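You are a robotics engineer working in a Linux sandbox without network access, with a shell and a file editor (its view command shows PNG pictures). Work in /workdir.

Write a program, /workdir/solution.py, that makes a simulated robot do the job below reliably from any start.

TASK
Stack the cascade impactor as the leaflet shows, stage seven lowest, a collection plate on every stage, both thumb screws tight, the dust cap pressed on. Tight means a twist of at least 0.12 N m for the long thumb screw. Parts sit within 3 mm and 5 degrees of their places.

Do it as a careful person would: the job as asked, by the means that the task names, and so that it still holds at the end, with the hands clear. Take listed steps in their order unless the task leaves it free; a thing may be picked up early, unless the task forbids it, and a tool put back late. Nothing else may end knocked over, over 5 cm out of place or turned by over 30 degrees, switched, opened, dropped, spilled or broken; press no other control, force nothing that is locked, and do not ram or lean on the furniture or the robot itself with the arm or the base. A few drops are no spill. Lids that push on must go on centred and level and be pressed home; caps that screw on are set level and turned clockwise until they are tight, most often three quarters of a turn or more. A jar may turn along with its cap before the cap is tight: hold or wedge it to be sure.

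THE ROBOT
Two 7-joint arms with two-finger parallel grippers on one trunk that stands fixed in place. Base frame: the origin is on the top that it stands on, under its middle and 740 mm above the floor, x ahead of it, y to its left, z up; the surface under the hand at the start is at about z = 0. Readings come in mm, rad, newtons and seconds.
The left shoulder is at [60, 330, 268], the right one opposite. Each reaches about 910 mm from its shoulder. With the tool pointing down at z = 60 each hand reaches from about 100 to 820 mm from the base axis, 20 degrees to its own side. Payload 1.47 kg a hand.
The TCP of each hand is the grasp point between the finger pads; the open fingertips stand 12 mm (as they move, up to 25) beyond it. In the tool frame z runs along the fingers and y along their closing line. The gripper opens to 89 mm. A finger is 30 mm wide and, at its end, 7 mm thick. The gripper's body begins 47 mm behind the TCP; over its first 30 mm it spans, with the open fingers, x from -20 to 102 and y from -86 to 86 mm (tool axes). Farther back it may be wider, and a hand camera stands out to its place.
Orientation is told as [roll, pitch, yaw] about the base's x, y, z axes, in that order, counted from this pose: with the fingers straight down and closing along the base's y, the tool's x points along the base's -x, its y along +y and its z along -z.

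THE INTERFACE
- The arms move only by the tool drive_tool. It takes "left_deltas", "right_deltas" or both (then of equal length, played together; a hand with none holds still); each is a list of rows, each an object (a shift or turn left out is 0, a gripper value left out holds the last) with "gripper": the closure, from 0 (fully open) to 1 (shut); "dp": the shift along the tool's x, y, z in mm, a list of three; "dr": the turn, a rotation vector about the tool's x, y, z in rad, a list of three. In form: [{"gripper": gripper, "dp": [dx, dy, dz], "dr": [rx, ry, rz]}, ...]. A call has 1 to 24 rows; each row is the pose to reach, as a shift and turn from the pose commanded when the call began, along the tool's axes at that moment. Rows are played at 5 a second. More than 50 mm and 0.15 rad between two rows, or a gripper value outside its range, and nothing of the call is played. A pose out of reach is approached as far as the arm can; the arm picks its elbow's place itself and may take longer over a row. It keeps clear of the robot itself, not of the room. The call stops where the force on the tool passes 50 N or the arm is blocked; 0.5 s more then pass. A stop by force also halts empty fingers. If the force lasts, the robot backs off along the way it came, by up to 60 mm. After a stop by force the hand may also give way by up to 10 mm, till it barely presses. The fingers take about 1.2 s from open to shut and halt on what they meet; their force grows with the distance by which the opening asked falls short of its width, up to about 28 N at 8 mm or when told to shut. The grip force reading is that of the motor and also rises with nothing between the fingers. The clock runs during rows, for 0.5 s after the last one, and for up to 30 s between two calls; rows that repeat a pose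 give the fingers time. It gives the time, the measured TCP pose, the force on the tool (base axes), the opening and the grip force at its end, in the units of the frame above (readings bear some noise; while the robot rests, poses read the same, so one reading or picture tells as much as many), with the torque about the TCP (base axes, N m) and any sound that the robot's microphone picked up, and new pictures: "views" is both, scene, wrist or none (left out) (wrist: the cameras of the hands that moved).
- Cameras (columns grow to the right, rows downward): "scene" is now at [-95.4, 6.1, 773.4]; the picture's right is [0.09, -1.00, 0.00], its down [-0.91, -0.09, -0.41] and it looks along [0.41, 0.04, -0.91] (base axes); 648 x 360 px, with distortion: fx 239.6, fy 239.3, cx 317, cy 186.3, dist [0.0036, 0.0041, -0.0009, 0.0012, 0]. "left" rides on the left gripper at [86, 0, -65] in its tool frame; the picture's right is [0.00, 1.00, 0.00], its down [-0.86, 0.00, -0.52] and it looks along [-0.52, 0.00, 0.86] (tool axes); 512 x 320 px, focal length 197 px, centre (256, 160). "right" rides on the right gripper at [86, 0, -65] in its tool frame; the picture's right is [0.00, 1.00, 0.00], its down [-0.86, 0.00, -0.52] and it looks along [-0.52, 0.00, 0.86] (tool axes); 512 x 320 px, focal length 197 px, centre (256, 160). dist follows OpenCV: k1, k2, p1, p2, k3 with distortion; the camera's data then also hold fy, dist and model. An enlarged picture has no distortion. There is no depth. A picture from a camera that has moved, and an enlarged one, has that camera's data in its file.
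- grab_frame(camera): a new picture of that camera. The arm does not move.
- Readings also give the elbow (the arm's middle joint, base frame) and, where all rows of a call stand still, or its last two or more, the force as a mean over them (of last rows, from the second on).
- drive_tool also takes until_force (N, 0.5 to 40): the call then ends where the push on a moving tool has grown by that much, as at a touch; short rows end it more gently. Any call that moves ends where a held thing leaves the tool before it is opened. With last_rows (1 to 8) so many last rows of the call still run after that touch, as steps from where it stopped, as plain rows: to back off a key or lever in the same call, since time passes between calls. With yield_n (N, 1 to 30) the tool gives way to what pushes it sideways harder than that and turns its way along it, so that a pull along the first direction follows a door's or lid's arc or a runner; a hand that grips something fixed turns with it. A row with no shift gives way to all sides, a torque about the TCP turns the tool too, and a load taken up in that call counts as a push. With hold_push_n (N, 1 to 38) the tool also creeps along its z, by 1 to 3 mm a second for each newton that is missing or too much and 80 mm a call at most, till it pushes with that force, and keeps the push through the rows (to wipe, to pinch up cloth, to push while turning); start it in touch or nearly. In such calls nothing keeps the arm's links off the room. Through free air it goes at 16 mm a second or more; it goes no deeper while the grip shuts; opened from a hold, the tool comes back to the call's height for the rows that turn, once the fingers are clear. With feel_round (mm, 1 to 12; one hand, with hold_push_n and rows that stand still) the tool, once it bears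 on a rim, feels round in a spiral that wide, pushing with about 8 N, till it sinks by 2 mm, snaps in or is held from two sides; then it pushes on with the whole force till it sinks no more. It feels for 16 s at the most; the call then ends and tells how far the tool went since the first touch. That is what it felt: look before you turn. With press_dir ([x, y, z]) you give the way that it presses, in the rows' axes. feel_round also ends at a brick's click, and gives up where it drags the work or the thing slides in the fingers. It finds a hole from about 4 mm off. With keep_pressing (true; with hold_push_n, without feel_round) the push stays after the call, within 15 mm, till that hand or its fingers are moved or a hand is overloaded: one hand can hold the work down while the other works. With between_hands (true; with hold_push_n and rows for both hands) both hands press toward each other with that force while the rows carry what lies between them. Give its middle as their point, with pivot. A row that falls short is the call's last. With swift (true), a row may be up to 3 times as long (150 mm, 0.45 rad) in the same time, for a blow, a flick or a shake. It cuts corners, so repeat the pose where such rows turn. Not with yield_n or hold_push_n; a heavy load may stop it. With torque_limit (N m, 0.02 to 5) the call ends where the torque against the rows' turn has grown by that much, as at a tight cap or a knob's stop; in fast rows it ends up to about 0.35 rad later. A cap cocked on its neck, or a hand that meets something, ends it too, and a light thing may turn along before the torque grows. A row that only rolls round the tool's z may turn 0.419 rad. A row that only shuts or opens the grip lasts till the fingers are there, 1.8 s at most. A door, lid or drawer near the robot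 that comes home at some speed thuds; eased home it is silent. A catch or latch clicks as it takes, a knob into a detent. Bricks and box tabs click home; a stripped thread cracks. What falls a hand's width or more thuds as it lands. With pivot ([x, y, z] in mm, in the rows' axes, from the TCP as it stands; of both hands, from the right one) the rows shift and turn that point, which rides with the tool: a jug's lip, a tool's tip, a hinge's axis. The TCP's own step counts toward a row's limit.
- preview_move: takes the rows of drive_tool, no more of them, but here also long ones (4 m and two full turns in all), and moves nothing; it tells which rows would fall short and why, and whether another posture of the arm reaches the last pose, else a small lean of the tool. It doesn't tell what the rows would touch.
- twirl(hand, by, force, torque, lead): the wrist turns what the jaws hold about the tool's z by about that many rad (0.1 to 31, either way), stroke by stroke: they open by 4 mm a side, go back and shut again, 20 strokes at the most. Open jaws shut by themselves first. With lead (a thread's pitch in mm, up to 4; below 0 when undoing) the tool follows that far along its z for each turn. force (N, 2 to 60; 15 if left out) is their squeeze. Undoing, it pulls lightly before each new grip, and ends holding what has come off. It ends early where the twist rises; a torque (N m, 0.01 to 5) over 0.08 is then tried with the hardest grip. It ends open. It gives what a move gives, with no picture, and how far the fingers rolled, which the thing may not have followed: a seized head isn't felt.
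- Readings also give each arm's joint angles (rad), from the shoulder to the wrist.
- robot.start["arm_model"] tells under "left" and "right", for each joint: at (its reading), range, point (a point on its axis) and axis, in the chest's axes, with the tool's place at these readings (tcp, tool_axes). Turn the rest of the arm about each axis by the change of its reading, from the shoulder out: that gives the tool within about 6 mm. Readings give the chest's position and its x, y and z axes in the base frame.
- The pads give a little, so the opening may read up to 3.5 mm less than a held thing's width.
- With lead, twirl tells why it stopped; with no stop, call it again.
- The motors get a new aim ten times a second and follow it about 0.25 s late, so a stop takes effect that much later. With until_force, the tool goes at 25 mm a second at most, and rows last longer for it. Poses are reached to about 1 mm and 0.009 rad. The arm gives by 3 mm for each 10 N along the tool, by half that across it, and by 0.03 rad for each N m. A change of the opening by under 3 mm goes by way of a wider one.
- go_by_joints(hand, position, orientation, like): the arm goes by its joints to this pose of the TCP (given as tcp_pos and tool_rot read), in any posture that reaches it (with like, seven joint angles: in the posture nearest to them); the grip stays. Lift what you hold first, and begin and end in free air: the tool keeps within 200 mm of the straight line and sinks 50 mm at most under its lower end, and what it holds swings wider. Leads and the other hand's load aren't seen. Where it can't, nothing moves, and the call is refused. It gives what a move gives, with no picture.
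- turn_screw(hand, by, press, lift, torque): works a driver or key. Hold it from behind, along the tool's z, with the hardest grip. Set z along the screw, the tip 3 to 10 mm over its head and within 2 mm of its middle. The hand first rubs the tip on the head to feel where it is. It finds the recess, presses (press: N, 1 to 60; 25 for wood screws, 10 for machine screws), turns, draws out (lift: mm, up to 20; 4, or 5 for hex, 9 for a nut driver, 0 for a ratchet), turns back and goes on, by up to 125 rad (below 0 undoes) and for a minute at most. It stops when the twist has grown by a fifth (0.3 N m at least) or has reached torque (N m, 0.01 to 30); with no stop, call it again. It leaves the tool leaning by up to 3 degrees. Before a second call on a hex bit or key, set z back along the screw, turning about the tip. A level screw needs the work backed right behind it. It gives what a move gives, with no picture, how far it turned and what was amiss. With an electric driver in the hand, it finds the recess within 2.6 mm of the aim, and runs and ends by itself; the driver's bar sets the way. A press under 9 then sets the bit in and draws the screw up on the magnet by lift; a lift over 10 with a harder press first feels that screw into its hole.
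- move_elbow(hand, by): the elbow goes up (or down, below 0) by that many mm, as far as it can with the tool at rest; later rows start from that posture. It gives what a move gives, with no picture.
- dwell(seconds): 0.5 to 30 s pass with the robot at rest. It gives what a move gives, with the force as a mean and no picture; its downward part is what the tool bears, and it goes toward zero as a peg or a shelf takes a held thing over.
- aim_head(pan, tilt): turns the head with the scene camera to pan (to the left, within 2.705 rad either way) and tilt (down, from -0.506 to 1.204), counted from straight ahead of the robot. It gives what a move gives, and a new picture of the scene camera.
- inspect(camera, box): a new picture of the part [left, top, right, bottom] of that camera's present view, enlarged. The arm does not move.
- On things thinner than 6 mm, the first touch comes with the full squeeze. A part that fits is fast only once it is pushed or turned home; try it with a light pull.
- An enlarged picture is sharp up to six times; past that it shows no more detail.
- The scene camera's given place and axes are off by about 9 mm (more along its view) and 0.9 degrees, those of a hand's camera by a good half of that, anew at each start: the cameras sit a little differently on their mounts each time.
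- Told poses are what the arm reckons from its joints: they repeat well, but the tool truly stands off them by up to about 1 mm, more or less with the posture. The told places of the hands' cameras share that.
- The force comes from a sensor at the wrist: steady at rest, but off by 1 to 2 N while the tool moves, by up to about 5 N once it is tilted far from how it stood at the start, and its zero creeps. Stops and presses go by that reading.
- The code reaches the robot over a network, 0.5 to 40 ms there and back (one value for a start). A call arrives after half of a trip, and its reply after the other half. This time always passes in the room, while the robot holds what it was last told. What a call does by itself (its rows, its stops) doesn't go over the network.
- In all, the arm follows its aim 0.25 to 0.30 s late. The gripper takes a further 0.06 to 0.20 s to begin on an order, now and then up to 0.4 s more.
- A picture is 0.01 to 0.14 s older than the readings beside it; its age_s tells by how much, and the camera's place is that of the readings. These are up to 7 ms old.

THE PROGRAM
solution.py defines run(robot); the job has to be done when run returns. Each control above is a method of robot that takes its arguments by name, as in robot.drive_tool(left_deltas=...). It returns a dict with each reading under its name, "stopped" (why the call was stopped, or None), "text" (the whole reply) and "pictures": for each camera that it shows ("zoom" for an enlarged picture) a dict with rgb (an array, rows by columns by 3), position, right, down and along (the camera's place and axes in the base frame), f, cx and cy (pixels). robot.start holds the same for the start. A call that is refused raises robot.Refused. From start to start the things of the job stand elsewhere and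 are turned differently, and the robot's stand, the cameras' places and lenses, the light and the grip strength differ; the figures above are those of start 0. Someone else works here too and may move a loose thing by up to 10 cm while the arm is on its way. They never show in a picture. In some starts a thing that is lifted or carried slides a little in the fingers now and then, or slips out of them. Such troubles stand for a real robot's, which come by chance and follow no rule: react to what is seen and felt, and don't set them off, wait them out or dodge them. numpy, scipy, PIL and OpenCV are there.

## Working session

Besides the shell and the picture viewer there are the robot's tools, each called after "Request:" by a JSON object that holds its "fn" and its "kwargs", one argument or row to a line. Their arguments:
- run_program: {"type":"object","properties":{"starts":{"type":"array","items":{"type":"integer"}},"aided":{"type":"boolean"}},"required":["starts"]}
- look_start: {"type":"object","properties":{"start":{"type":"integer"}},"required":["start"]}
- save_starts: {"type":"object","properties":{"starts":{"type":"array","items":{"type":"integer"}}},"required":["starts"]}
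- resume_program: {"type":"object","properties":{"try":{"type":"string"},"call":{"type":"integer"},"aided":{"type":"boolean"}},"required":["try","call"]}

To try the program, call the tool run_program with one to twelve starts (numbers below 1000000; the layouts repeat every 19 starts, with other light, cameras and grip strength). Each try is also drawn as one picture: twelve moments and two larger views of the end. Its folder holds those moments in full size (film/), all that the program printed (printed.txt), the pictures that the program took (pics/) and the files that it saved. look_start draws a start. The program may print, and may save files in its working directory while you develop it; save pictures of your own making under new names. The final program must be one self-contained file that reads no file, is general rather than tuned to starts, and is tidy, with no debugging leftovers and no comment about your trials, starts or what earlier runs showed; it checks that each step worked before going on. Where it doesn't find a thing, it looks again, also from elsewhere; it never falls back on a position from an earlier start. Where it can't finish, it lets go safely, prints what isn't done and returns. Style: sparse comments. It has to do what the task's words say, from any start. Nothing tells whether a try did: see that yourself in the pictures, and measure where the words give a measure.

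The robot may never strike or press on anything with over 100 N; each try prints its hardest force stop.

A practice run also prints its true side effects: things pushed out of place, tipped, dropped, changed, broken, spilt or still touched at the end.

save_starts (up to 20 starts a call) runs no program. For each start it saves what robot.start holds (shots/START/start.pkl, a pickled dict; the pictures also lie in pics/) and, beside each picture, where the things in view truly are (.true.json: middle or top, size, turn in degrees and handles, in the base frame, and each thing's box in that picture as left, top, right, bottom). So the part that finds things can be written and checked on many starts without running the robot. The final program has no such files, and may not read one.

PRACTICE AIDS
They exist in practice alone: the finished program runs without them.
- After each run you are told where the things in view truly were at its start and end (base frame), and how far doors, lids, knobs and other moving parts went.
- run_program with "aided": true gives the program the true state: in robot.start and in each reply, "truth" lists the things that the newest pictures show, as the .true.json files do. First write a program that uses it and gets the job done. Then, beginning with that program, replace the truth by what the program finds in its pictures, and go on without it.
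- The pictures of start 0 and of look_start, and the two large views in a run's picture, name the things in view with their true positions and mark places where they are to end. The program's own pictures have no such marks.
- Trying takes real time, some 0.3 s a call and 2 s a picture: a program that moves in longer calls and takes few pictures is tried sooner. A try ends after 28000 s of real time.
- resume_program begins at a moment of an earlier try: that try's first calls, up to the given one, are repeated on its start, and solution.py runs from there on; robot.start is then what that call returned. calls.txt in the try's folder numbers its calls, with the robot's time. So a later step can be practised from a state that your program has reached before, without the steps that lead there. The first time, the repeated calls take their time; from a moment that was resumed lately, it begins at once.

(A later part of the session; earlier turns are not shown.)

```bash
cd /workdir; cat src/f_handling.py
```

```text
# ---------------------------------------------------------------- taking parts up and setting them down

YAWS = np.arange(24) * np.pi / 12
LEANS = ([0.0], [-0.2, 0.25], [-0.4, 0.5, 0.75])
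FINGER_GAP = 11.0
RELAY_COST = 0.8


def grasp_pose(kind, at, axes):
    """The TCP for a grasp; leaning fingers take the part near their lower corner."""
    dip = axes[2, 0]
    contact = np.array([-np.clip(40 * dip, -8, 8), 0, fingertip(kind.width)])
    return at + (kind.bite + 5 * abs(dip)) * UP - axes @ contact


def lean_cost(lean):
    return abs(lean) + 0.4 * (abs(lean) > 0.1) + 0.15 * (lean > 0.1)


def grasp_poses(thing, lean):
    yaws = thing.yaw + np.array([0, np.pi]) if thing.kind in (YOKE, ROD) else YAWS
    return [(grasp_pose(thing.kind, thing.at, axes), axes, lean_cost(lean)) for axes in down(yaws, lean)]


def fingers_for(kind):
    return hand_spheres(kind.width + FINGER_GAP, kind.width)


def ideal_load(kind, lean):
    at, axes = np.zeros(3), down(0, lean)
    return Load(Thing(kind, at), (grasp_pose(kind, at, axes), axes), at, np.eye(3))


def yaw_of(axes):
    return bearing(axes[:, 1]) - np.pi / 2


class Handling(Bench):
    def calibrate(self, arm):
        """Finds how the camera sits on the hand by looking at one part from several sides."""
        marks = [thing for thing in self.things if thing.kind not in (BASE, YOKE)]
        for mark in sorted(marks, key=lambda t: abs(apart(t.at, shoulder(arm.hand)) - 380) - 300 * (t.kind is STAGE)):
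            outward = bearing(mark.at - shoulder(arm.hand)) + np.pi
            tcp = mark.at + (mark.kind.height + 130) * UP
            ways = [self.plan([arm], [(tcp, down(outward + twist), 0)], arm.spheres(), 90) for twist in (-1.7, 0, 1.7)]
            if all(way and way.cost < 1 for way in ways):
                break
        else:
            raise Blocked(f'nothing to calibrate the {arm.hand} camera on')
        top = mark.kind.height * UP
        sightings, done = [], set()
        for slack, (side, way), level in product((30, 45), enumerate(ways), (-1, 0)):
            if (side, level) not in done and self.approach(way):
                self.go(arm, way.postures[level])
                view = arm.close_up(mark.at + mark.kind.outline[:, 0], slack - 2 + mark.kind.border)
                seen = examine(view, mark.kind, mark.at, slack, 30)
                if seen:
                    at = view.fit(seen.kind.outline, seen.at, np.eye(3), 2, 6)[0]
                    sightings.append((view.told, (at + top - view.position) @ view.axes))
                    mark.at[:2] = np.mean([told.position + told.axes @ point for told, point in sightings], 0)[:2]
                    done.add((side, level))

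        def misfit(x):
            rows = [x[:3] / [6, 6, 12], x[3:6] / 0.012, [(x[8] - mark.at[2] - top[2]) / 0.5]]
            for told, point in sightings:
                view = arm.mounted(told, x[:6])
                expected = (x[6:] - view.position) @ view.axes
                rows += [(expected[:2] / expected[2] * point[2] - point[:2]) / 0.12, [expected[2] - point[2]]]
            return np.concatenate(rows)

        fit = least_squares(misfit, np.r_[arm.mount, mark.at + top], loss='soft_l1', x_scale='jac')
        DEBUG('calib', arm.hand, mark.name, len(sightings), fit.x[:3], fit.x[3:6] * 1000, fit.x[6:], fit.fun[7:])
        if len(sightings) < 5 or np.any(np.sort(np.abs(fit.fun[7:]))[-2:] > [6, 12]):
            self.doubt(mark.at)
            self.failed_ways += ways
            raise Trouble(f'the {arm.hand} camera could not be calibrated')
        arm.mount, arm.calibrated = fit.x[:6], True

    def reach(self, planner, opening):
        """Brings an empty hand to the top of a way that the planner gives, and gives that way."""
        for way in filter(None, (planner() for _ in range(5))):
            if not way.arm.calibrated:
                self.calibrate(way.arm)
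            elif way.arm.grip(opening) and self.approach(way):
                return way
        raise Blocked('no hand gets there')

    def doubt(self, at):
        self.unseen = np.maximum(self.unseen, 20 * np.exp(-(apart(self.cells, at) / 110) ** 2))

    def find(self, name):
        for look in range(8):
            if self.named(name):
                return self.named(name)
            if look == 2:
                for arm in self.arms:
                    with suppress(Blocked):
                        self.withdraw(arm)
                self.unseen = np.maximum(self.unseen, 1)
                self.scan(self.overview(0.0)[1], True)
            else:
                self.look_elsewhere()
        colour, _, noun = name.rpartition(' ')
        self.fallen = next((Thing(kind, self.fell_at, colour=colour) for kind in SECTIONS if kind.name == noun), None)
        raise Trouble(f'the {name} is nowhere to be seen')

    def plan_grasp(self, thing, arms, lean=0.0):
        lift = 80 if thing.kind is SCREW else HOVER
        return self.plan(arms, grasp_poses(thing, lean), fingers_for(thing.kind), lift, thing)

    def plan_release(self, arms, load, at, yaws, lift=HOVER):
        poses = [(*load.tool_pose(at, yaw), lean_cost(load.lean)) for yaw in yaws]
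        return self.plan(arms, poses, fingers_for(load.thing.kind), lift, raised=8)

    def placers(self, kind, goal, yaws, lift):
        """The (arm, lean) grasps with which a part can be put in its place, the best first, with their extra cost."""
        costs = {}
        for leans in LEANS:
            for arm, lean in product(self.arms, leans):
                way = self.plan_release([arm], ideal_load(kind, lean), goal, yaws, lift)
                if way and not (kind is SCREW and lean > 0.3):
                    costs[arm, lean] = way.cost
            if kind is not SCREW and min(costs.values(), default=9) < 1.4:
                break
        if not costs:
            raise Blocked(f'no hand gets at the place of the {kind.name}')
        return {grasp: costs[grasp] - min(costs.values()) for grasp in sorted(costs, key=costs.get)}

    def choose(self, things, placers):
        """The part to take and the way to it, by a grasp that can also place it where possible."""
        best, choice = np.inf, None
        for leans, thing in product(LEANS, things):
            relay = np.inf if thing.kind is SCREW else RELAY_COST + 2 * thing.relayed
            for arm, lean in product(self.arms, leans):
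                onward = min(placers.get((arm, lean), np.inf), relay)
                way = onward + lean_cost(lean) + 0.3 < best and self.plan_grasp(thing, [arm], lean)
                if way and way.cost + onward < best:
                    best, choice = way.cost + onward, (thing, way)
            if best < 1.4 + lean_cost(leans[0]) - any(lean for _, lean in list(placers)[:1]):
                break
        if not choice:
            self.reconsider(things[0])
            raise Blocked(f'no hand gets at the {things[0].name}')
        return choice

    def reconsider(self, thing):
        """Looks again for a part that is out of reach, and trims the margin round the leaflet if it stands in that."""
        gap = block_distance(thing.at, leaflet_blocks(*self.leaflet, 0)) - thing.kind.width / 2
        self.fixtures[:-1] = leaflet_blocks(*self.leaflet, np.clip(gap, -8, 8))
        self.doubt(thing.at)
        self.look_elsewhere()
        for yoke in self.named('yoke') if thing.kind is YOKE else []:
            if not self.plan_grasp(yoke, self.arms):
                yoke.at = yoke.at + self.pull_clear(yoke)

    def drag(self, arm, kind, by, force):
        """Slides the grasped part over the table, lets go, and tells how far the hand got with it."""
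        start = arm.pose[0]
        arm.shift(by, step=3, until_force=force)
        by = (arm.pose[0] - start) * [1, 1, 0]
        DEBUG('dragged', kind.name, by, arm.read('force'), arm.read('moment'))
        arm.grip(kind.width + FINGER_GAP)
        arm.shift(HOVER * UP, step=15)
        return by

    def pull_clear(self, thing):
        """Drags a long part, by any stretch that a hand gets at, to where it has more room; gives the shift."""
        kind, blocks, shifts = thing.kind, self.blocks(thing), 35 * heading(YAWS)
        along = np.outer(np.linspace(-0.8, 0.8, 9) * kind.length, heading(thing.yaw))
        poses = [pose for at, lean in product(thing.at + along[2:-2], (0.0, -0.2, 0.25, 0.5))
                 for pose in grasp_poses(Thing(kind, at, thing.yaw), lean)]
        way = self.reach(partial(self.plan, self.arms, poses, fingers_for(kind), HOVER, thing), 50)
        if not self.grasp(way.arm, thing, way.axes, way.tcp):
            self.failed_ways.append(way)
            raise Trouble(f'the {thing.name} could not be pulled clear')
        q, reached = follow(way.arm.hand, np.array([way.arm.joints] * len(shifts)), way.tcp + shifts, way.axes)
        free = reached & (self.space(way.arm, thing).clearance(q) > 1)
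        room = sum(block_distance(thing.at + along + shifts[:, None] + z * UP, blocks).min(1) for z in (0, 150))
        return self.drag(way.arm, kind, shifts[np.argmax(room + 1000 * free)] * free.any(), 8)

    def pick(self, name, placers):
        """Takes a part up, and gives the arm that holds it."""
        for _ in range(9):
            base = self.find('base')[0]
            things = sorted(self.find(name), key=lambda t: (not t.relayed, apart(t.at, base.at)))
            thing, way = self.choose(things, placers)
            arm, kind, planned = way.arm, thing.kind, thing.at.copy()
            if not arm.calibrated:
                self.calibrate(arm)
                continue
            arm.grip(max(kind.width + FINGER_GAP, 50))
            if not self.approach(way):
                continue
            self.scan(arm.picture(), False)
            thing = min(self.named(name) or [thing], key=lambda t: apart(t.at, planned))
            if apart(thing.at, planned) > 25:
                continue
            slack = 22 if thing.rough else 8
            view = arm.close_up(thing.at + kind.outline[:, 0] @ turn(2, thing.yaw).T, slack + kind.border)
            seen = examine(view, kind, thing.at, slack, 4, thing.yaw)
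            DEBUG('seen', name, arm.hand, planned, seen and (seen.name, seen.at, round(seen.score, 2)), 'cost %.2f' % way.cost, way.postures[0])
            if not seen or not seen.resembles(thing):
                self.things = [t for t in self.things if t is not thing]
                self.doubt(planned)
                self.failed_ways.append(way)
                continue
            top = seen.at + kind.height * UP
            seen.at = view.on_plane(view.pixels(top), planned[2] + kind.height) - kind.height * UP
            self.note(seen)
            if thing in self.things:
                self.things[self.things.index(thing)] = seen
            if seen.name == name:
                if self.take(arm, seen, way.axes):
                    return arm
                self.failed_ways.append(way)
        raise Trouble(f'the {name} could not be taken up')

    def grasp(self, arm, thing, axes, tcp=None):
        """Shuts the fingers on a part that stands below the hand; goes back up if that does not work."""
        kind = thing.kind
        tcp, rise = grasp_pose(kind, thing.at, axes) if tcp is None else tcp, way_up(thing, axes)
        above = tcp + (arm.aim[0] - tcp)[2] * rise
        if not hand_fits(fingers_for(kind), tcp, above, axes, self.blocks(thing), -1):
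            return False
        if not (arm.reaches(tcp, axes) and arm.move(above, axes)):
            return False
        arm.grip(kind.width + FINGER_GAP)
        there = arm.move(tcp + 45 * rise, step=20) and arm.move(tcp, step=5, until_force=5)
        if there:
            arm.settle(np.zeros(3), tcp, 0.8, level=True)
        width = arm.grip(0) if there else 0
        DEBUG('grip', there, width, arm.read('finger_force'), arm.read('force'), arm.pose[0] - tcp)
        if -4.5 < width - kind.width < 1.5:
            return True
        arm.grip(kind.width + FINGER_GAP)
        arm.move(above)
        return False

    def take(self, arm, thing, axes):
        """Grasps a part and lifts it; tells whether that worked."""
        if thing.kind is YOKE:
            axes = turn(2, wrap(thing.yaw - yaw_of(axes), np.pi)) @ axes
        height = arm.aim[0][2]
        if not self.grasp(arm, thing, axes):
            return False
        arm.load = Load(thing, arm.pose, thing.at, turn(2, yaw_of(axes)))
        arm.load.at[1], arm.load.axes = 0, axes.T @ turn(2, yaw_of(axes))
        self.things = [other for other in self.things if other is not thing and self.lacking(other.name)]
        arm.shift((height - arm.aim[0][2]) * way_up(thing, axes), step=12)
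        return True

    def check_load(self, arm):
        thing = arm.load.thing
        if not arm.holds():
            raise Dropped(f'the {thing.name} has slipped out')
        if thing.kind is SCREW and arm.load.lean < -0.3:
            self.measure_knob(arm)
        elif thing is not self.fallen:
            self.measure_load(arm)
        if thing.kind is SCREW:
            self.check_tip(arm, arm.close_up(arm.on_load(SCREW_TIP[:, 0]), 27), 22)

    def measure_knob(self, arm):
        """Measures how far along its axis a screw sits in the fingers, from the side."""
        view, up = arm.close_up(arm.on_load(SCREW.waist * UP), 40), arm.load.axes.T[2:]
        tcp, axes = view.tool
        tips = arm.load.at + np.linspace(-5, 5, 51)[:, None] * up
        arm.load.at = tips[support([view], SCREW, tcp + (tips + SCREW.waist * up) @ axes.T, up @ axes.T, 0).argmax()]

    def measure_load(self, arm):
        """Measures how the part sits in the fingers."""
        load, kind = arm.load, arm.load.thing.kind
        view = arm.close_up(arm.on_load(kind.outline[:, 0]), kind.border + 3)
        tcp, axes = view.tool
        at, turned, score = view.fit(kind.outline, tcp + axes @ load.at, axes @ load.axes, (kind.length / 2, 1.5), 8)
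        tipped = view.fit(kind.outline, at, turned, (3, 0.5), 4, (0, 0.3, 0))
        DEBUG('load', load.at, (at - tcp) @ axes, round(score, 2), (tipped[0] - tcp) @ axes, rotvec(turned.T @ tipped[1])[1].round(3), round(tipped[2], 2))
        if kind is not SCREW and tipped[2] > 1.15 * score and norm(rotvec(turned.T @ tipped[1])) > 0.03:
            at, turned, score = tipped
        if score < 0.15:
            raise Trouble(f'the {load.thing.name} sits badly in the fingers')
        arm.load = Load(load.thing, view.tool, at, turned)

    def check_tip(self, arm, view, slack):
        """Measures how the held screw slants."""
        tcp, axes = view.tool
        at, turned = tcp + axes @ arm.load.at, axes @ arm.load.axes
        fits = [view.fit(SCREW_TIP, at, turned, (reach, slack), pivot=np.zeros(3)) for reach in {slack, min(slack, 6)}]
        tip, _, score = max(fits, key=lambda fit: fit[2] / (1 + (norm(fit[0] - at) / 40) ** 2))
        DEBUG('tip', (tip - tcp) @ axes, score)
        if score < 0.2:
            raise Trouble('the screw sits badly in the fingers')
        knob = at + SCREW.height * turned[:, 2]
        up = unit(knob - tip)
        arm.load = Load(arm.load.thing, view.tool, knob - SCREW.height * up, spin(np.cross(turned[:, 2], up)) @ turned)

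    def lower(self, arm, goal, yaw, entry, force=5.0):
        """Lowers the load until it touches, and tells how far above the goal that is."""
        tcp, axes = arm.load.tool_pose(goal, yaw)
        if not (arm.move(np.r_[tcp[:2], arm.aim[0][2]], axes) and arm.move(tcp + (entry + 22) * UP, step=15)):
            raise Trouble(f'the way down with the {arm.load.thing.name} was cut short')
        if arm.move(tcp + entry * UP, step=4, until_force=force):
            arm.settle(arm.load.at, goal)
            arm.shift(-(entry + 4) * UP, step=0.8, until_force=force)
        return arm.height_over(goal)

    def let_go(self, arm, rise=HOVER):
        thing, arm.load = arm.load.thing, None
        arm.grip(thing.kind.width + FINGER_GAP)
        arm.shift(rise * UP, step=15)
        return thing

    def room(self, kind, spots, yaws):
        """The gap round a part that is set down at each of these spots with each of these turns."""
        along = np.unique(np.linspace(-0.55, 0.55, 5) * (kind.length - kind.width))
        points = spots[..., None, None, :] + heading(yaws)[:, None] * along[:, None] - 20 * UP
        return block_distance(points, self.blocks()).min(-1) - kind.width / 2

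    def free_spots(self, kind, arms):
        hull = cv2.convexHull(np.array(self.on_table)[:, :2].astype(np.float32))
        cells = grid(np.arange(100, 650, 12.0), np.arange(-650, 651, 12.0), [0.0])
        cells = cells[[cv2.pointPolygonTest(hull, tuple(cell[:2]), False) > 0 for cell in cells]]
        cells = cells[apart(cells, self.named('base')[0].at) > 120]
        room = self.room(kind, cells, YAWS[:12 if kind is YOKE else 1]).max(1)
        from_tall = block_distance(cells + 70 * UP, [b for b in self.blocks() if b[-1] > 70])
        strain = sum(np.maximum(np.abs(apart(cells, shoulder(arm.hand)) - 400) - 120, 0) for arm in arms)
        merit = np.minimum(room, 35) + np.minimum(from_tall, 140) / 2 - strain / 4 - apart(cells, arms[0].pose[0]) / 50
        return distinct(cells[room > 10][np.argsort(-merit[room > 10])], 40, 10)

    def plan_put_down(self, arm, spot):
        kind = arm.load.thing.kind
        yaws = YAWS + wrap(arm.load.thing.yaw, YAWS[1])
        if kind is not SCREW:
            yaws = yaws[self.room(kind, spot, yaws) > 8]
        return self.plan_release([arm], arm.load, spot, yaws)

    def good_spots(self, arm, placers):
        """Spots for the load, first those from which one of these grasps takes it on easily."""
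        thing, grasps, spare = arm.load.thing, list(placers.items())[:3], []
        for spot in self.free_spots(thing.kind, [arm] + [taker for (taker, _), _ in grasps[:1]]):
            way = self.plan_put_down(arm, spot)
            if way:
                there = Thing(thing.kind, spot, yaw_of(way.axes))
                onward = [(self.plan_grasp(there, [taker], lean), extra - lean_cost(lean))
                          for (taker, lean), extra in grasps]
                cost = min((grasp.cost + extra if grasp else np.inf for grasp, extra in onward), default=0)
                cost += way.cost - lean_cost(arm.load.lean)
                if cost < 1.5:
                    yield spot
                else:
                    spare.append((cost, spot))
        yield from (spot for _, spot in sorted(spare, key=lambda entry: entry[0])[:4])
        yield thing.at * [1, 1, 0]

    def set_aside(self, arm, placers):
        thing = arm.load.thing
        for spot in [thing.at] * 3 if thing.kind is SCREW else self.good_spots(arm, placers):
            way = self.plan_put_down(arm, spot)
            if not way or not self.approach(way):
                continue
            self.scan(arm.picture(), False)
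            if thing.kind is not SCREW and self.room(thing.kind, spot, np.array([yaw_of(way.axes)])) < 4:
                continue
            self.check_load(arm)
            gap = self.lower(arm, spot, yaw_of(way.axes), STAND_HEIGHT if thing.kind is SCREW else 4)
            DEBUG('aside', spot, gap, way.cost)
            if gap > 4:
                arm.shift((HOVER - gap) * UP)
                continue
            self.let_go(arm)
            thing.at, thing.yaw, thing.relayed = spot.copy(), yaw_of(way.axes), True
            self.things.append(thing)
            return
        raise Blocked(f'no free spot for the {thing.name}')
```

```bash
cd /workdir; cat src/e_bench.py
```

```text
# ---------------------------------------------------------------- the bench: what stands where, and ways through it

HEAD_TILT = 1.2
HOVER = 115.0
PARTS = (['base', 'filter', 'cone', 'yoke', 'cap', 'screw', 'screw'] + ['plate'] * len(STAGE_ORDER)
         + [f'{colour} stage' for colour in STAGE_ORDER])


def hand_fits(tool, low, high, axes, blocks, margin=1.0):
    hand = np.linspace(low, high, 9)[:, None] + tool[:, :3] @ axes.T
    return (block_distance(hand, blocks) - tool[:, 3]).min() > margin


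def way_up(thing, axes):
    """How a hand comes and goes, for each mm of height: along its fingers where a part lies free on the table."""
    return axes[:, 2] / axes[2, 2] if thing and thing.at[2] < 1 else UP


def crowding(gap):
    return np.where(gap > 1, 10 / (np.clip(gap, 1, 30) + 2), np.inf)


class Way:
    """How an arm works at a tool pose: its postures from there up, and where the other arm parks."""

    def __init__(self, arm, cost, tcp, axes, tool, postures):
        self.arm, self.cost, self.tcp, self.axes, self.tool, self.postures = arm, cost, tcp, axes, tool, postures
        self.park = None


class Bench:
    def __init__(self, robot):
        self.readings = dict(robot.start)
        self.arms = [Arm(robot, hand, self.readings) for hand in SIDE]
        self.call = self.arms[0].call
        self.things, self.fixtures, self.screw_stand, self.stack = [], [], [], []
        self.leaflet = self.cells = self.unseen = self.fallen = None
        self.fell_at = 300 * heading(0)
        self.failed_ways = []
        self.on_table = [np.zeros(3)]

    def other(self, arm):
        return self.arms[arm is self.arms[0]]

    def named(self, name):
        return [thing for thing in self.things if thing.name == name]

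    def blocks(self, without=None):
        loose = [b for thing in self.things + self.stack if thing is not without for b in thing.blocks()]
        return MAST_FOOT + ARM_FEET + self.fixtures + self.screw_stand + loose

    def body(self, arm):
        centres, radii = arm_spheres(arm.hand, arm.joints, arm.spheres())
        radii[COLUMN - 1] = SHOULDER_RADIUS
        return np.c_[centres[0], radii]

    def space(self, arm, without=None):
        return Space(arm.hand, arm.spheres(), self.blocks(without), np.vstack([self.body(self.other(arm)), MAST]))

    def go(self, arm, q):
        if np.abs(q - arm.joints).max() < 0.12 and norm(tool_pose(arm.hand, q)[0] - arm.pose[0]) < 4:
            return
        tcp, axes = arm.aim
        if eased(axes) is not axes:
            arm.move(tcp, eased(axes))
        for _ in range(3):
            if all(arm.jump(step) for step in self.space(arm).route(arm.joints, q)):
                return
        raise Blocked(f'the {arm.hand} arm does not take the posture')

    def parks(self, arm):
        """Folded postures that are clear of the room, the nearest first."""
        q = PARKED + np.arange(-2.8, 2.81, 0.2)[:, None] * np.eye(7)[0]
        q = q[Space(arm.hand, arm.spheres(), self.blocks(), MAST).clearance(q) > 20]
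        return q[np.argsort(np.abs(q[:, 0] - arm.joints[0]))]

    def make_room(self, way):
        """Chooses the other arm's posture for a way."""
        centres, radii = arm_spheres(way.arm.hand, way.postures, way.tool)
        centres, radii = centres.reshape(-1, 3), np.tile(radii, len(centres))
        other = self.other(way.arm)
        parks = self.parks(other)
        bodies, sizes = arm_spheres(other.hand, parks, other.spheres())
        by_the_mast = parks[:, 0] > 1.5
        room = np.minimum(sphere_gap(bodies[:, COLUMN:], sizes[COLUMN:], centres, radii), 140 - 85 * by_the_mast)
        way.park = parks[np.argmax(room > 0.9 * room.max() - 3)]
        way.cost += crowding(leeway(room.max())) - crowding(np.inf)

    def plan(self, arms, poses, tool, lift=HOVER, without=None, raised=0.0):
        """The best way to one of the poses (tcp, axes, cost), straight down from above, or None."""
        blocks, ways = self.blocks(without), []
        heights = np.linspace(raised, lift, 4)
        for arm in arms:
            fixed = np.vstack([self.body(self.other(arm))[:COLUMN], MAST])
            space = Space(arm.hand, tool, blocks, fixed)
            for tcp, axes, cost in poses:
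                stops = tcp + np.outer(heights, way_up(without, axes))
                if not hand_fits(tool, stops[0], stops[-1], axes, blocks):
                    continue
                q = postures(arm.hand, stops[-1], eased(axes))
                q = q[ordinary(q)]
                q = q[np.argsort(awkwardness(q))[::2]]
                track = q[:, None]
                for stop in stops[-2 if eased(axes) is axes else -1::-1] if lift else []:
                    if len(track):
                        q, reached = follow(arm.hand, track[:, 0], stop, axes)
                        track = np.concatenate([q[:, None], track], 1)[reached]
                if len(track):
                    gaps = space.clearance(track.reshape(-1, 7)).reshape(len(track), -1).min(1)
                    costs = cost + (awkwardness(track[:, 0]) + awkwardness(track[:, -1])) / 2
                    for failed in self.failed_ways:
                        if failed.arm is arm and norm(failed.tcp - tcp) < 30:
                            costs += 2 * np.exp(-norm(track[:, -1] - failed.postures[-1]) ** 2)
                            costs += 0.2 + 0.3 * (failed.axes[:, 2] @ axes[:, 2] > 0.99)
                    costs += crowding(gaps)
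                    ways += [Way(arm, costs[k], tcp, axes, tool, track[k]) for k in np.argsort(costs)[:7:3]
                             if costs[k] < np.inf]
        best = None
        for way in sorted(ways, key=lambda w: w.cost)[:40]:
            if best and way.cost > best.cost - 0.05:
                break
            self.make_room(way)
            if way.cost < (best.cost if best else np.inf):
                best = way
        return best

    def approach(self, way):
        """Brings the arm to the top of a way; tells whether it is there and can go down."""
        arm = way.arm
        for by_way_of_park in (False, True):
            with suppress(Blocked):
                if by_way_of_park:
                    self.withdraw(arm)
                self.go(self.other(arm), way.park)
                self.go(arm, way.postures[-1])
                if len(way.postures) == 1 or arm.reaches(way.tcp, way.axes):
                    return True
                break
        DEBUG('FAILED WAY', arm.hand, way.tcp, way.postures[-1], way.cost)
        self.failed_ways.append(way)
        return False

    def withdraw(self, arm):
        """Parks an arm where it is out of the other's way."""
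        parks = self.parks(arm)
        parks = parks[np.argsort(np.sin(parks[:, 0]) > 0.5, kind='stable')]
        for park in parks[self.space(arm).clearance(parks) > 10][:7:2]:
            with suppress(Blocked):
                return self.go(arm, park)
        raise Blocked(f'the {arm.hand} arm cannot withdraw')

    # looking

    def in_sight(self, view, points, spheres):
        rays, centres = points - view.position, spheres[:, :3] - view.position
        along = np.maximum(unit(rays) @ centres.T, 0)
        outside = norm(centres) > spheres[:, 3] + 20
        hidden = ((norm(centres) ** 2 - along ** 2 < spheres[:, 3] ** 2) & (along < norm(rays)[:, None]) & outside)
        heights = np.maximum(np.array([0, 30, 55, 100, 160, 230])[:, None], points[:, 2])
        steps = points + rays * ((heights - points[:, 2]) / np.minimum(rays[:, 2], -1))[..., None]
        walls = self.fixtures + MAST_FOOT
        return view.frames(points) & ~hidden.any(1) & (block_distance(steps, walls).min(0) > -5)

    def covered(self, view, cells, spheres, zoom=1):
        """The places at which a view would show a part whole and large enough."""
        good = legible(view, cells, zoom)
        for corner in 24 * grid([-1, 1], [-1, 1], [0.3]):
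            good[good] = self.in_sight(view, cells[good] + corner, spheres)
        return good

    def screens(self):
        """Spheres that hide what lies behind them."""
        stack = [np.r_[thing.at + 9 * UP, 30] for thing in self.stack if thing.kind in (STAGE, CONE, YOKE)]
        knobs = [np.r_[thing.at + 135 * UP, 17] for thing in self.things + self.stack if thing.kind is SCREW]
        return np.vstack([self.body(arm) for arm in self.arms] + [MAST] + stack + knobs)

    def scan(self, view, rough):
        """Brings the map up to date with what a view shows."""
        spheres = self.screens()
        self.unseen[self.covered(view, self.cells, spheres)] *= 0.03
        self.things = [thing for thing in self.things if rough or thing.kind in (BASE, SCREW)
                       or not self.covered(view, thing.at[None], spheres)[0] or not bare(view, thing.at, 30)]
        for found in detect(view, lambda points: self.in_sight(view, points, spheres), 25 if rough else 5)[::-1]:
            found.rough = rough
            self.note(found)

    def note(self, found):
        if self.stack and (found.kind is BASE or overlap(found, self.named('base')[0])):
            return
        if found.kind is FILTER and self.stack:
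            found.kind = PLATE
        if found.kind is not FILTER and self.lacking(found.name) < 1:
            return
        rivals = [thing for thing in self.things if (thing.kind is SCREW) == (found.kind is SCREW) and (
            overlap(thing, found) or found.resembles(thing) and apart(thing.at, found.at) < 36)]
        if self.fallen and found.resembles(self.fallen) and found.kind is not SCREW:
            if not any(found.resembles(thing) for thing in rivals):
                return
        if not all(found.outranks(thing) for thing in rivals):
            return
        if found.kind in (PLATE, FILTER):
            found.filter_votes += 0.9 * sum(thing.filter_votes for thing in rivals)
            found.kind = FILTER if found.filter_votes > 0 and not self.stack else PLATE
        found.relayed = any(thing.relayed for thing in rivals)
        self.things = [thing for thing in self.things if thing not in rivals] + [found]
        if found.kind not in (PLATE, FILTER):
            near = [thing for thing in self.named(found.name) if apart(thing.at, found.at) < 190 or thing.kind is BASE]
            for moved in near[::-1][self.lacking(found.name):]:
                self.things.remove(moved)
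        screws = [thing.at * [1, 1, 0] for thing in self.named('screw')]
        if len(screws) == 2 and abs(apart(*screws) - 70) < 15:
            self.screw_stand = [block(np.mean(screws, 0), STAND_FLOOR, 3, (60, 35), bearing(screws[1] - screws[0]))]
            self.screw_stand += [block(at, STAND_HEIGHT, 12) for at in screws]

    def lacking(self, name):
        """How many parts of this name should still be on the table."""
        used = self.stack + [arm.load.thing for arm in self.arms if arm.load]
        return PARTS.count(name) - sum(thing.name == name for thing in used)

    def mosaic(self, whole, zoom, take):
        """One large view, pieced together from enlarged pictures."""
        view = View(whole.position, whole.axes, whole.f * zoom, (whole.centre + 0.5) * zoom - 0.5,
                    cv2.resize(whole.rgb, None, fx=zoom, fy=zoom, interpolation=cv2.INTER_CUBIC))
        size = whole.size / zoom * 1.06
        for corner in grid(*np.linspace(0, whole.size - size, zoom).T):
            tile = take(np.r_[corner, corner + size].astype(int).tolist())
            scale = view.f / tile.f
            warp = np.c_[np.eye(2) * scale, view.centre - (tile.centre - 3) * scale]
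            sharp = cv2.warpAffine(tile.rgb[3:-3, 3:-3], warp, tuple(view.size.tolist()), borderValue=[np.nan] * 3)
            inside = ~np.isnan(sharp)
            view.rgb[inside] = sharp[inside] * view.rgb[inside].mean() / sharp[inside].mean()
        return view

    def overview(self, pan):
        """What the head sees, at the camera's own size and enlarged."""
        view = View.of(self.call('aim_head', pan=pan, tilt=HEAD_TILT)['pictures']['scene'])
        sharp = self.mosaic(view, 3, lambda box: View.of(
            self.call('inspect', camera='scene', box=box)['pictures']['zoom']))
        view.rgb = cv2.resize(sharp.rgb, tuple(view.size.tolist()), interpolation=cv2.INTER_AREA)
        return view, sharp

    def survey(self):
        for arm in self.arms:
            azimuth = bearing(arm.pose[0] - shoulder(arm.hand)) * joint_signs(arm.hand)[0]
            arm.jump(DRAWN_IN + [azimuth, 0, 0, 0, 0, 0, arm.joints[6]])
            arm.jump(PARKED + azimuth * np.eye(7)[0])
        for pan in (0.0, 0.5, -0.5):
            view, sharp = self.overview(pan)
            leaflet = self.leaflet = find_leaflet(view)
            if leaflet:
                break
        else:
            raise Trouble('the leaflet and the wall behind it are not in sight')
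        wall, facing = find_wall(view, *leaflet)
        self.fixtures = leaflet_blocks(*leaflet) + [block(wall + 500 * heading(facing), 2000, 0, (500, 2000), facing)]
        cells = grid(np.arange(-330, 880, 30.0), np.arange(-930, 931, 30.0), [0.0])
        in_reach = np.min([apart(cells, shoulder(hand)) for hand in SIDE], 0) < 800
        on_table = ((wall - cells) @ heading(facing) < TABLE_DEPTH) & (block_distance(cells, self.blocks()) > 10)
        self.cells = cells[in_reach & on_table]
        self.unseen = np.ones(len(self.cells))
        self.scan(sharp, True)
        for _ in range(8):
            if all(len(self.named(name)) >= PARTS.count(name) for name in PARTS):
                break
            self.look_elsewhere()
        self.on_table += [thing.at for thing in self.things] + [leaflet[0]]

    def look_elsewhere(self):
        """Looks with a hand's camera from where it shows the most of what is least known; gives the view."""
        places = np.array([thing.at for thing in self.things] + self.on_table)
        weights = self.unseen * (np.exp(-apart(self.cells[:, None], places).min(1) / 90) + 0.01)
        likely = np.argsort(-weights)[:160]
        outlooks = []
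        for arm in self.arms:
            fixed = np.vstack([self.body(a)[:COLUMN] for a in self.arms] + [MAST])
            tool = arm.spheres()
            for azimuth, radius, twist in grid(np.arange(-2.8, 2.9, 0.4), [240, 370, 500], [-1.5, 0, 1.5]):
                tcp = shoulder(arm.hand) * [1, 1, 0] + radius * heading(azimuth) + 330 * UP
                axes = down(azimuth + np.pi + twist)
                spheres = np.vstack([fixed, np.c_[tcp + tool[:, :3] @ axes.T, tool[:, 3]]])
                shown = likely[self.covered(arm.camera(tcp, axes), self.cells[likely], spheres, 2)]
                outlooks.append((weights[shown].sum(), arm, tcp, axes, shown))
        for _, arm, tcp, axes, shown in sorted(outlooks, key=lambda outlook: -outlook[0]):
            way = self.plan([arm], [(tcp, axes, 0)], arm.spheres(), 0)
            if way and way.cost < 1.2 and self.approach(way):
                self.unseen[shown] *= 0.5
                view = self.mosaic(arm.picture(), 2, arm.picture)
                self.scan(view, not arm.calibrated)
                return view
        return None
```

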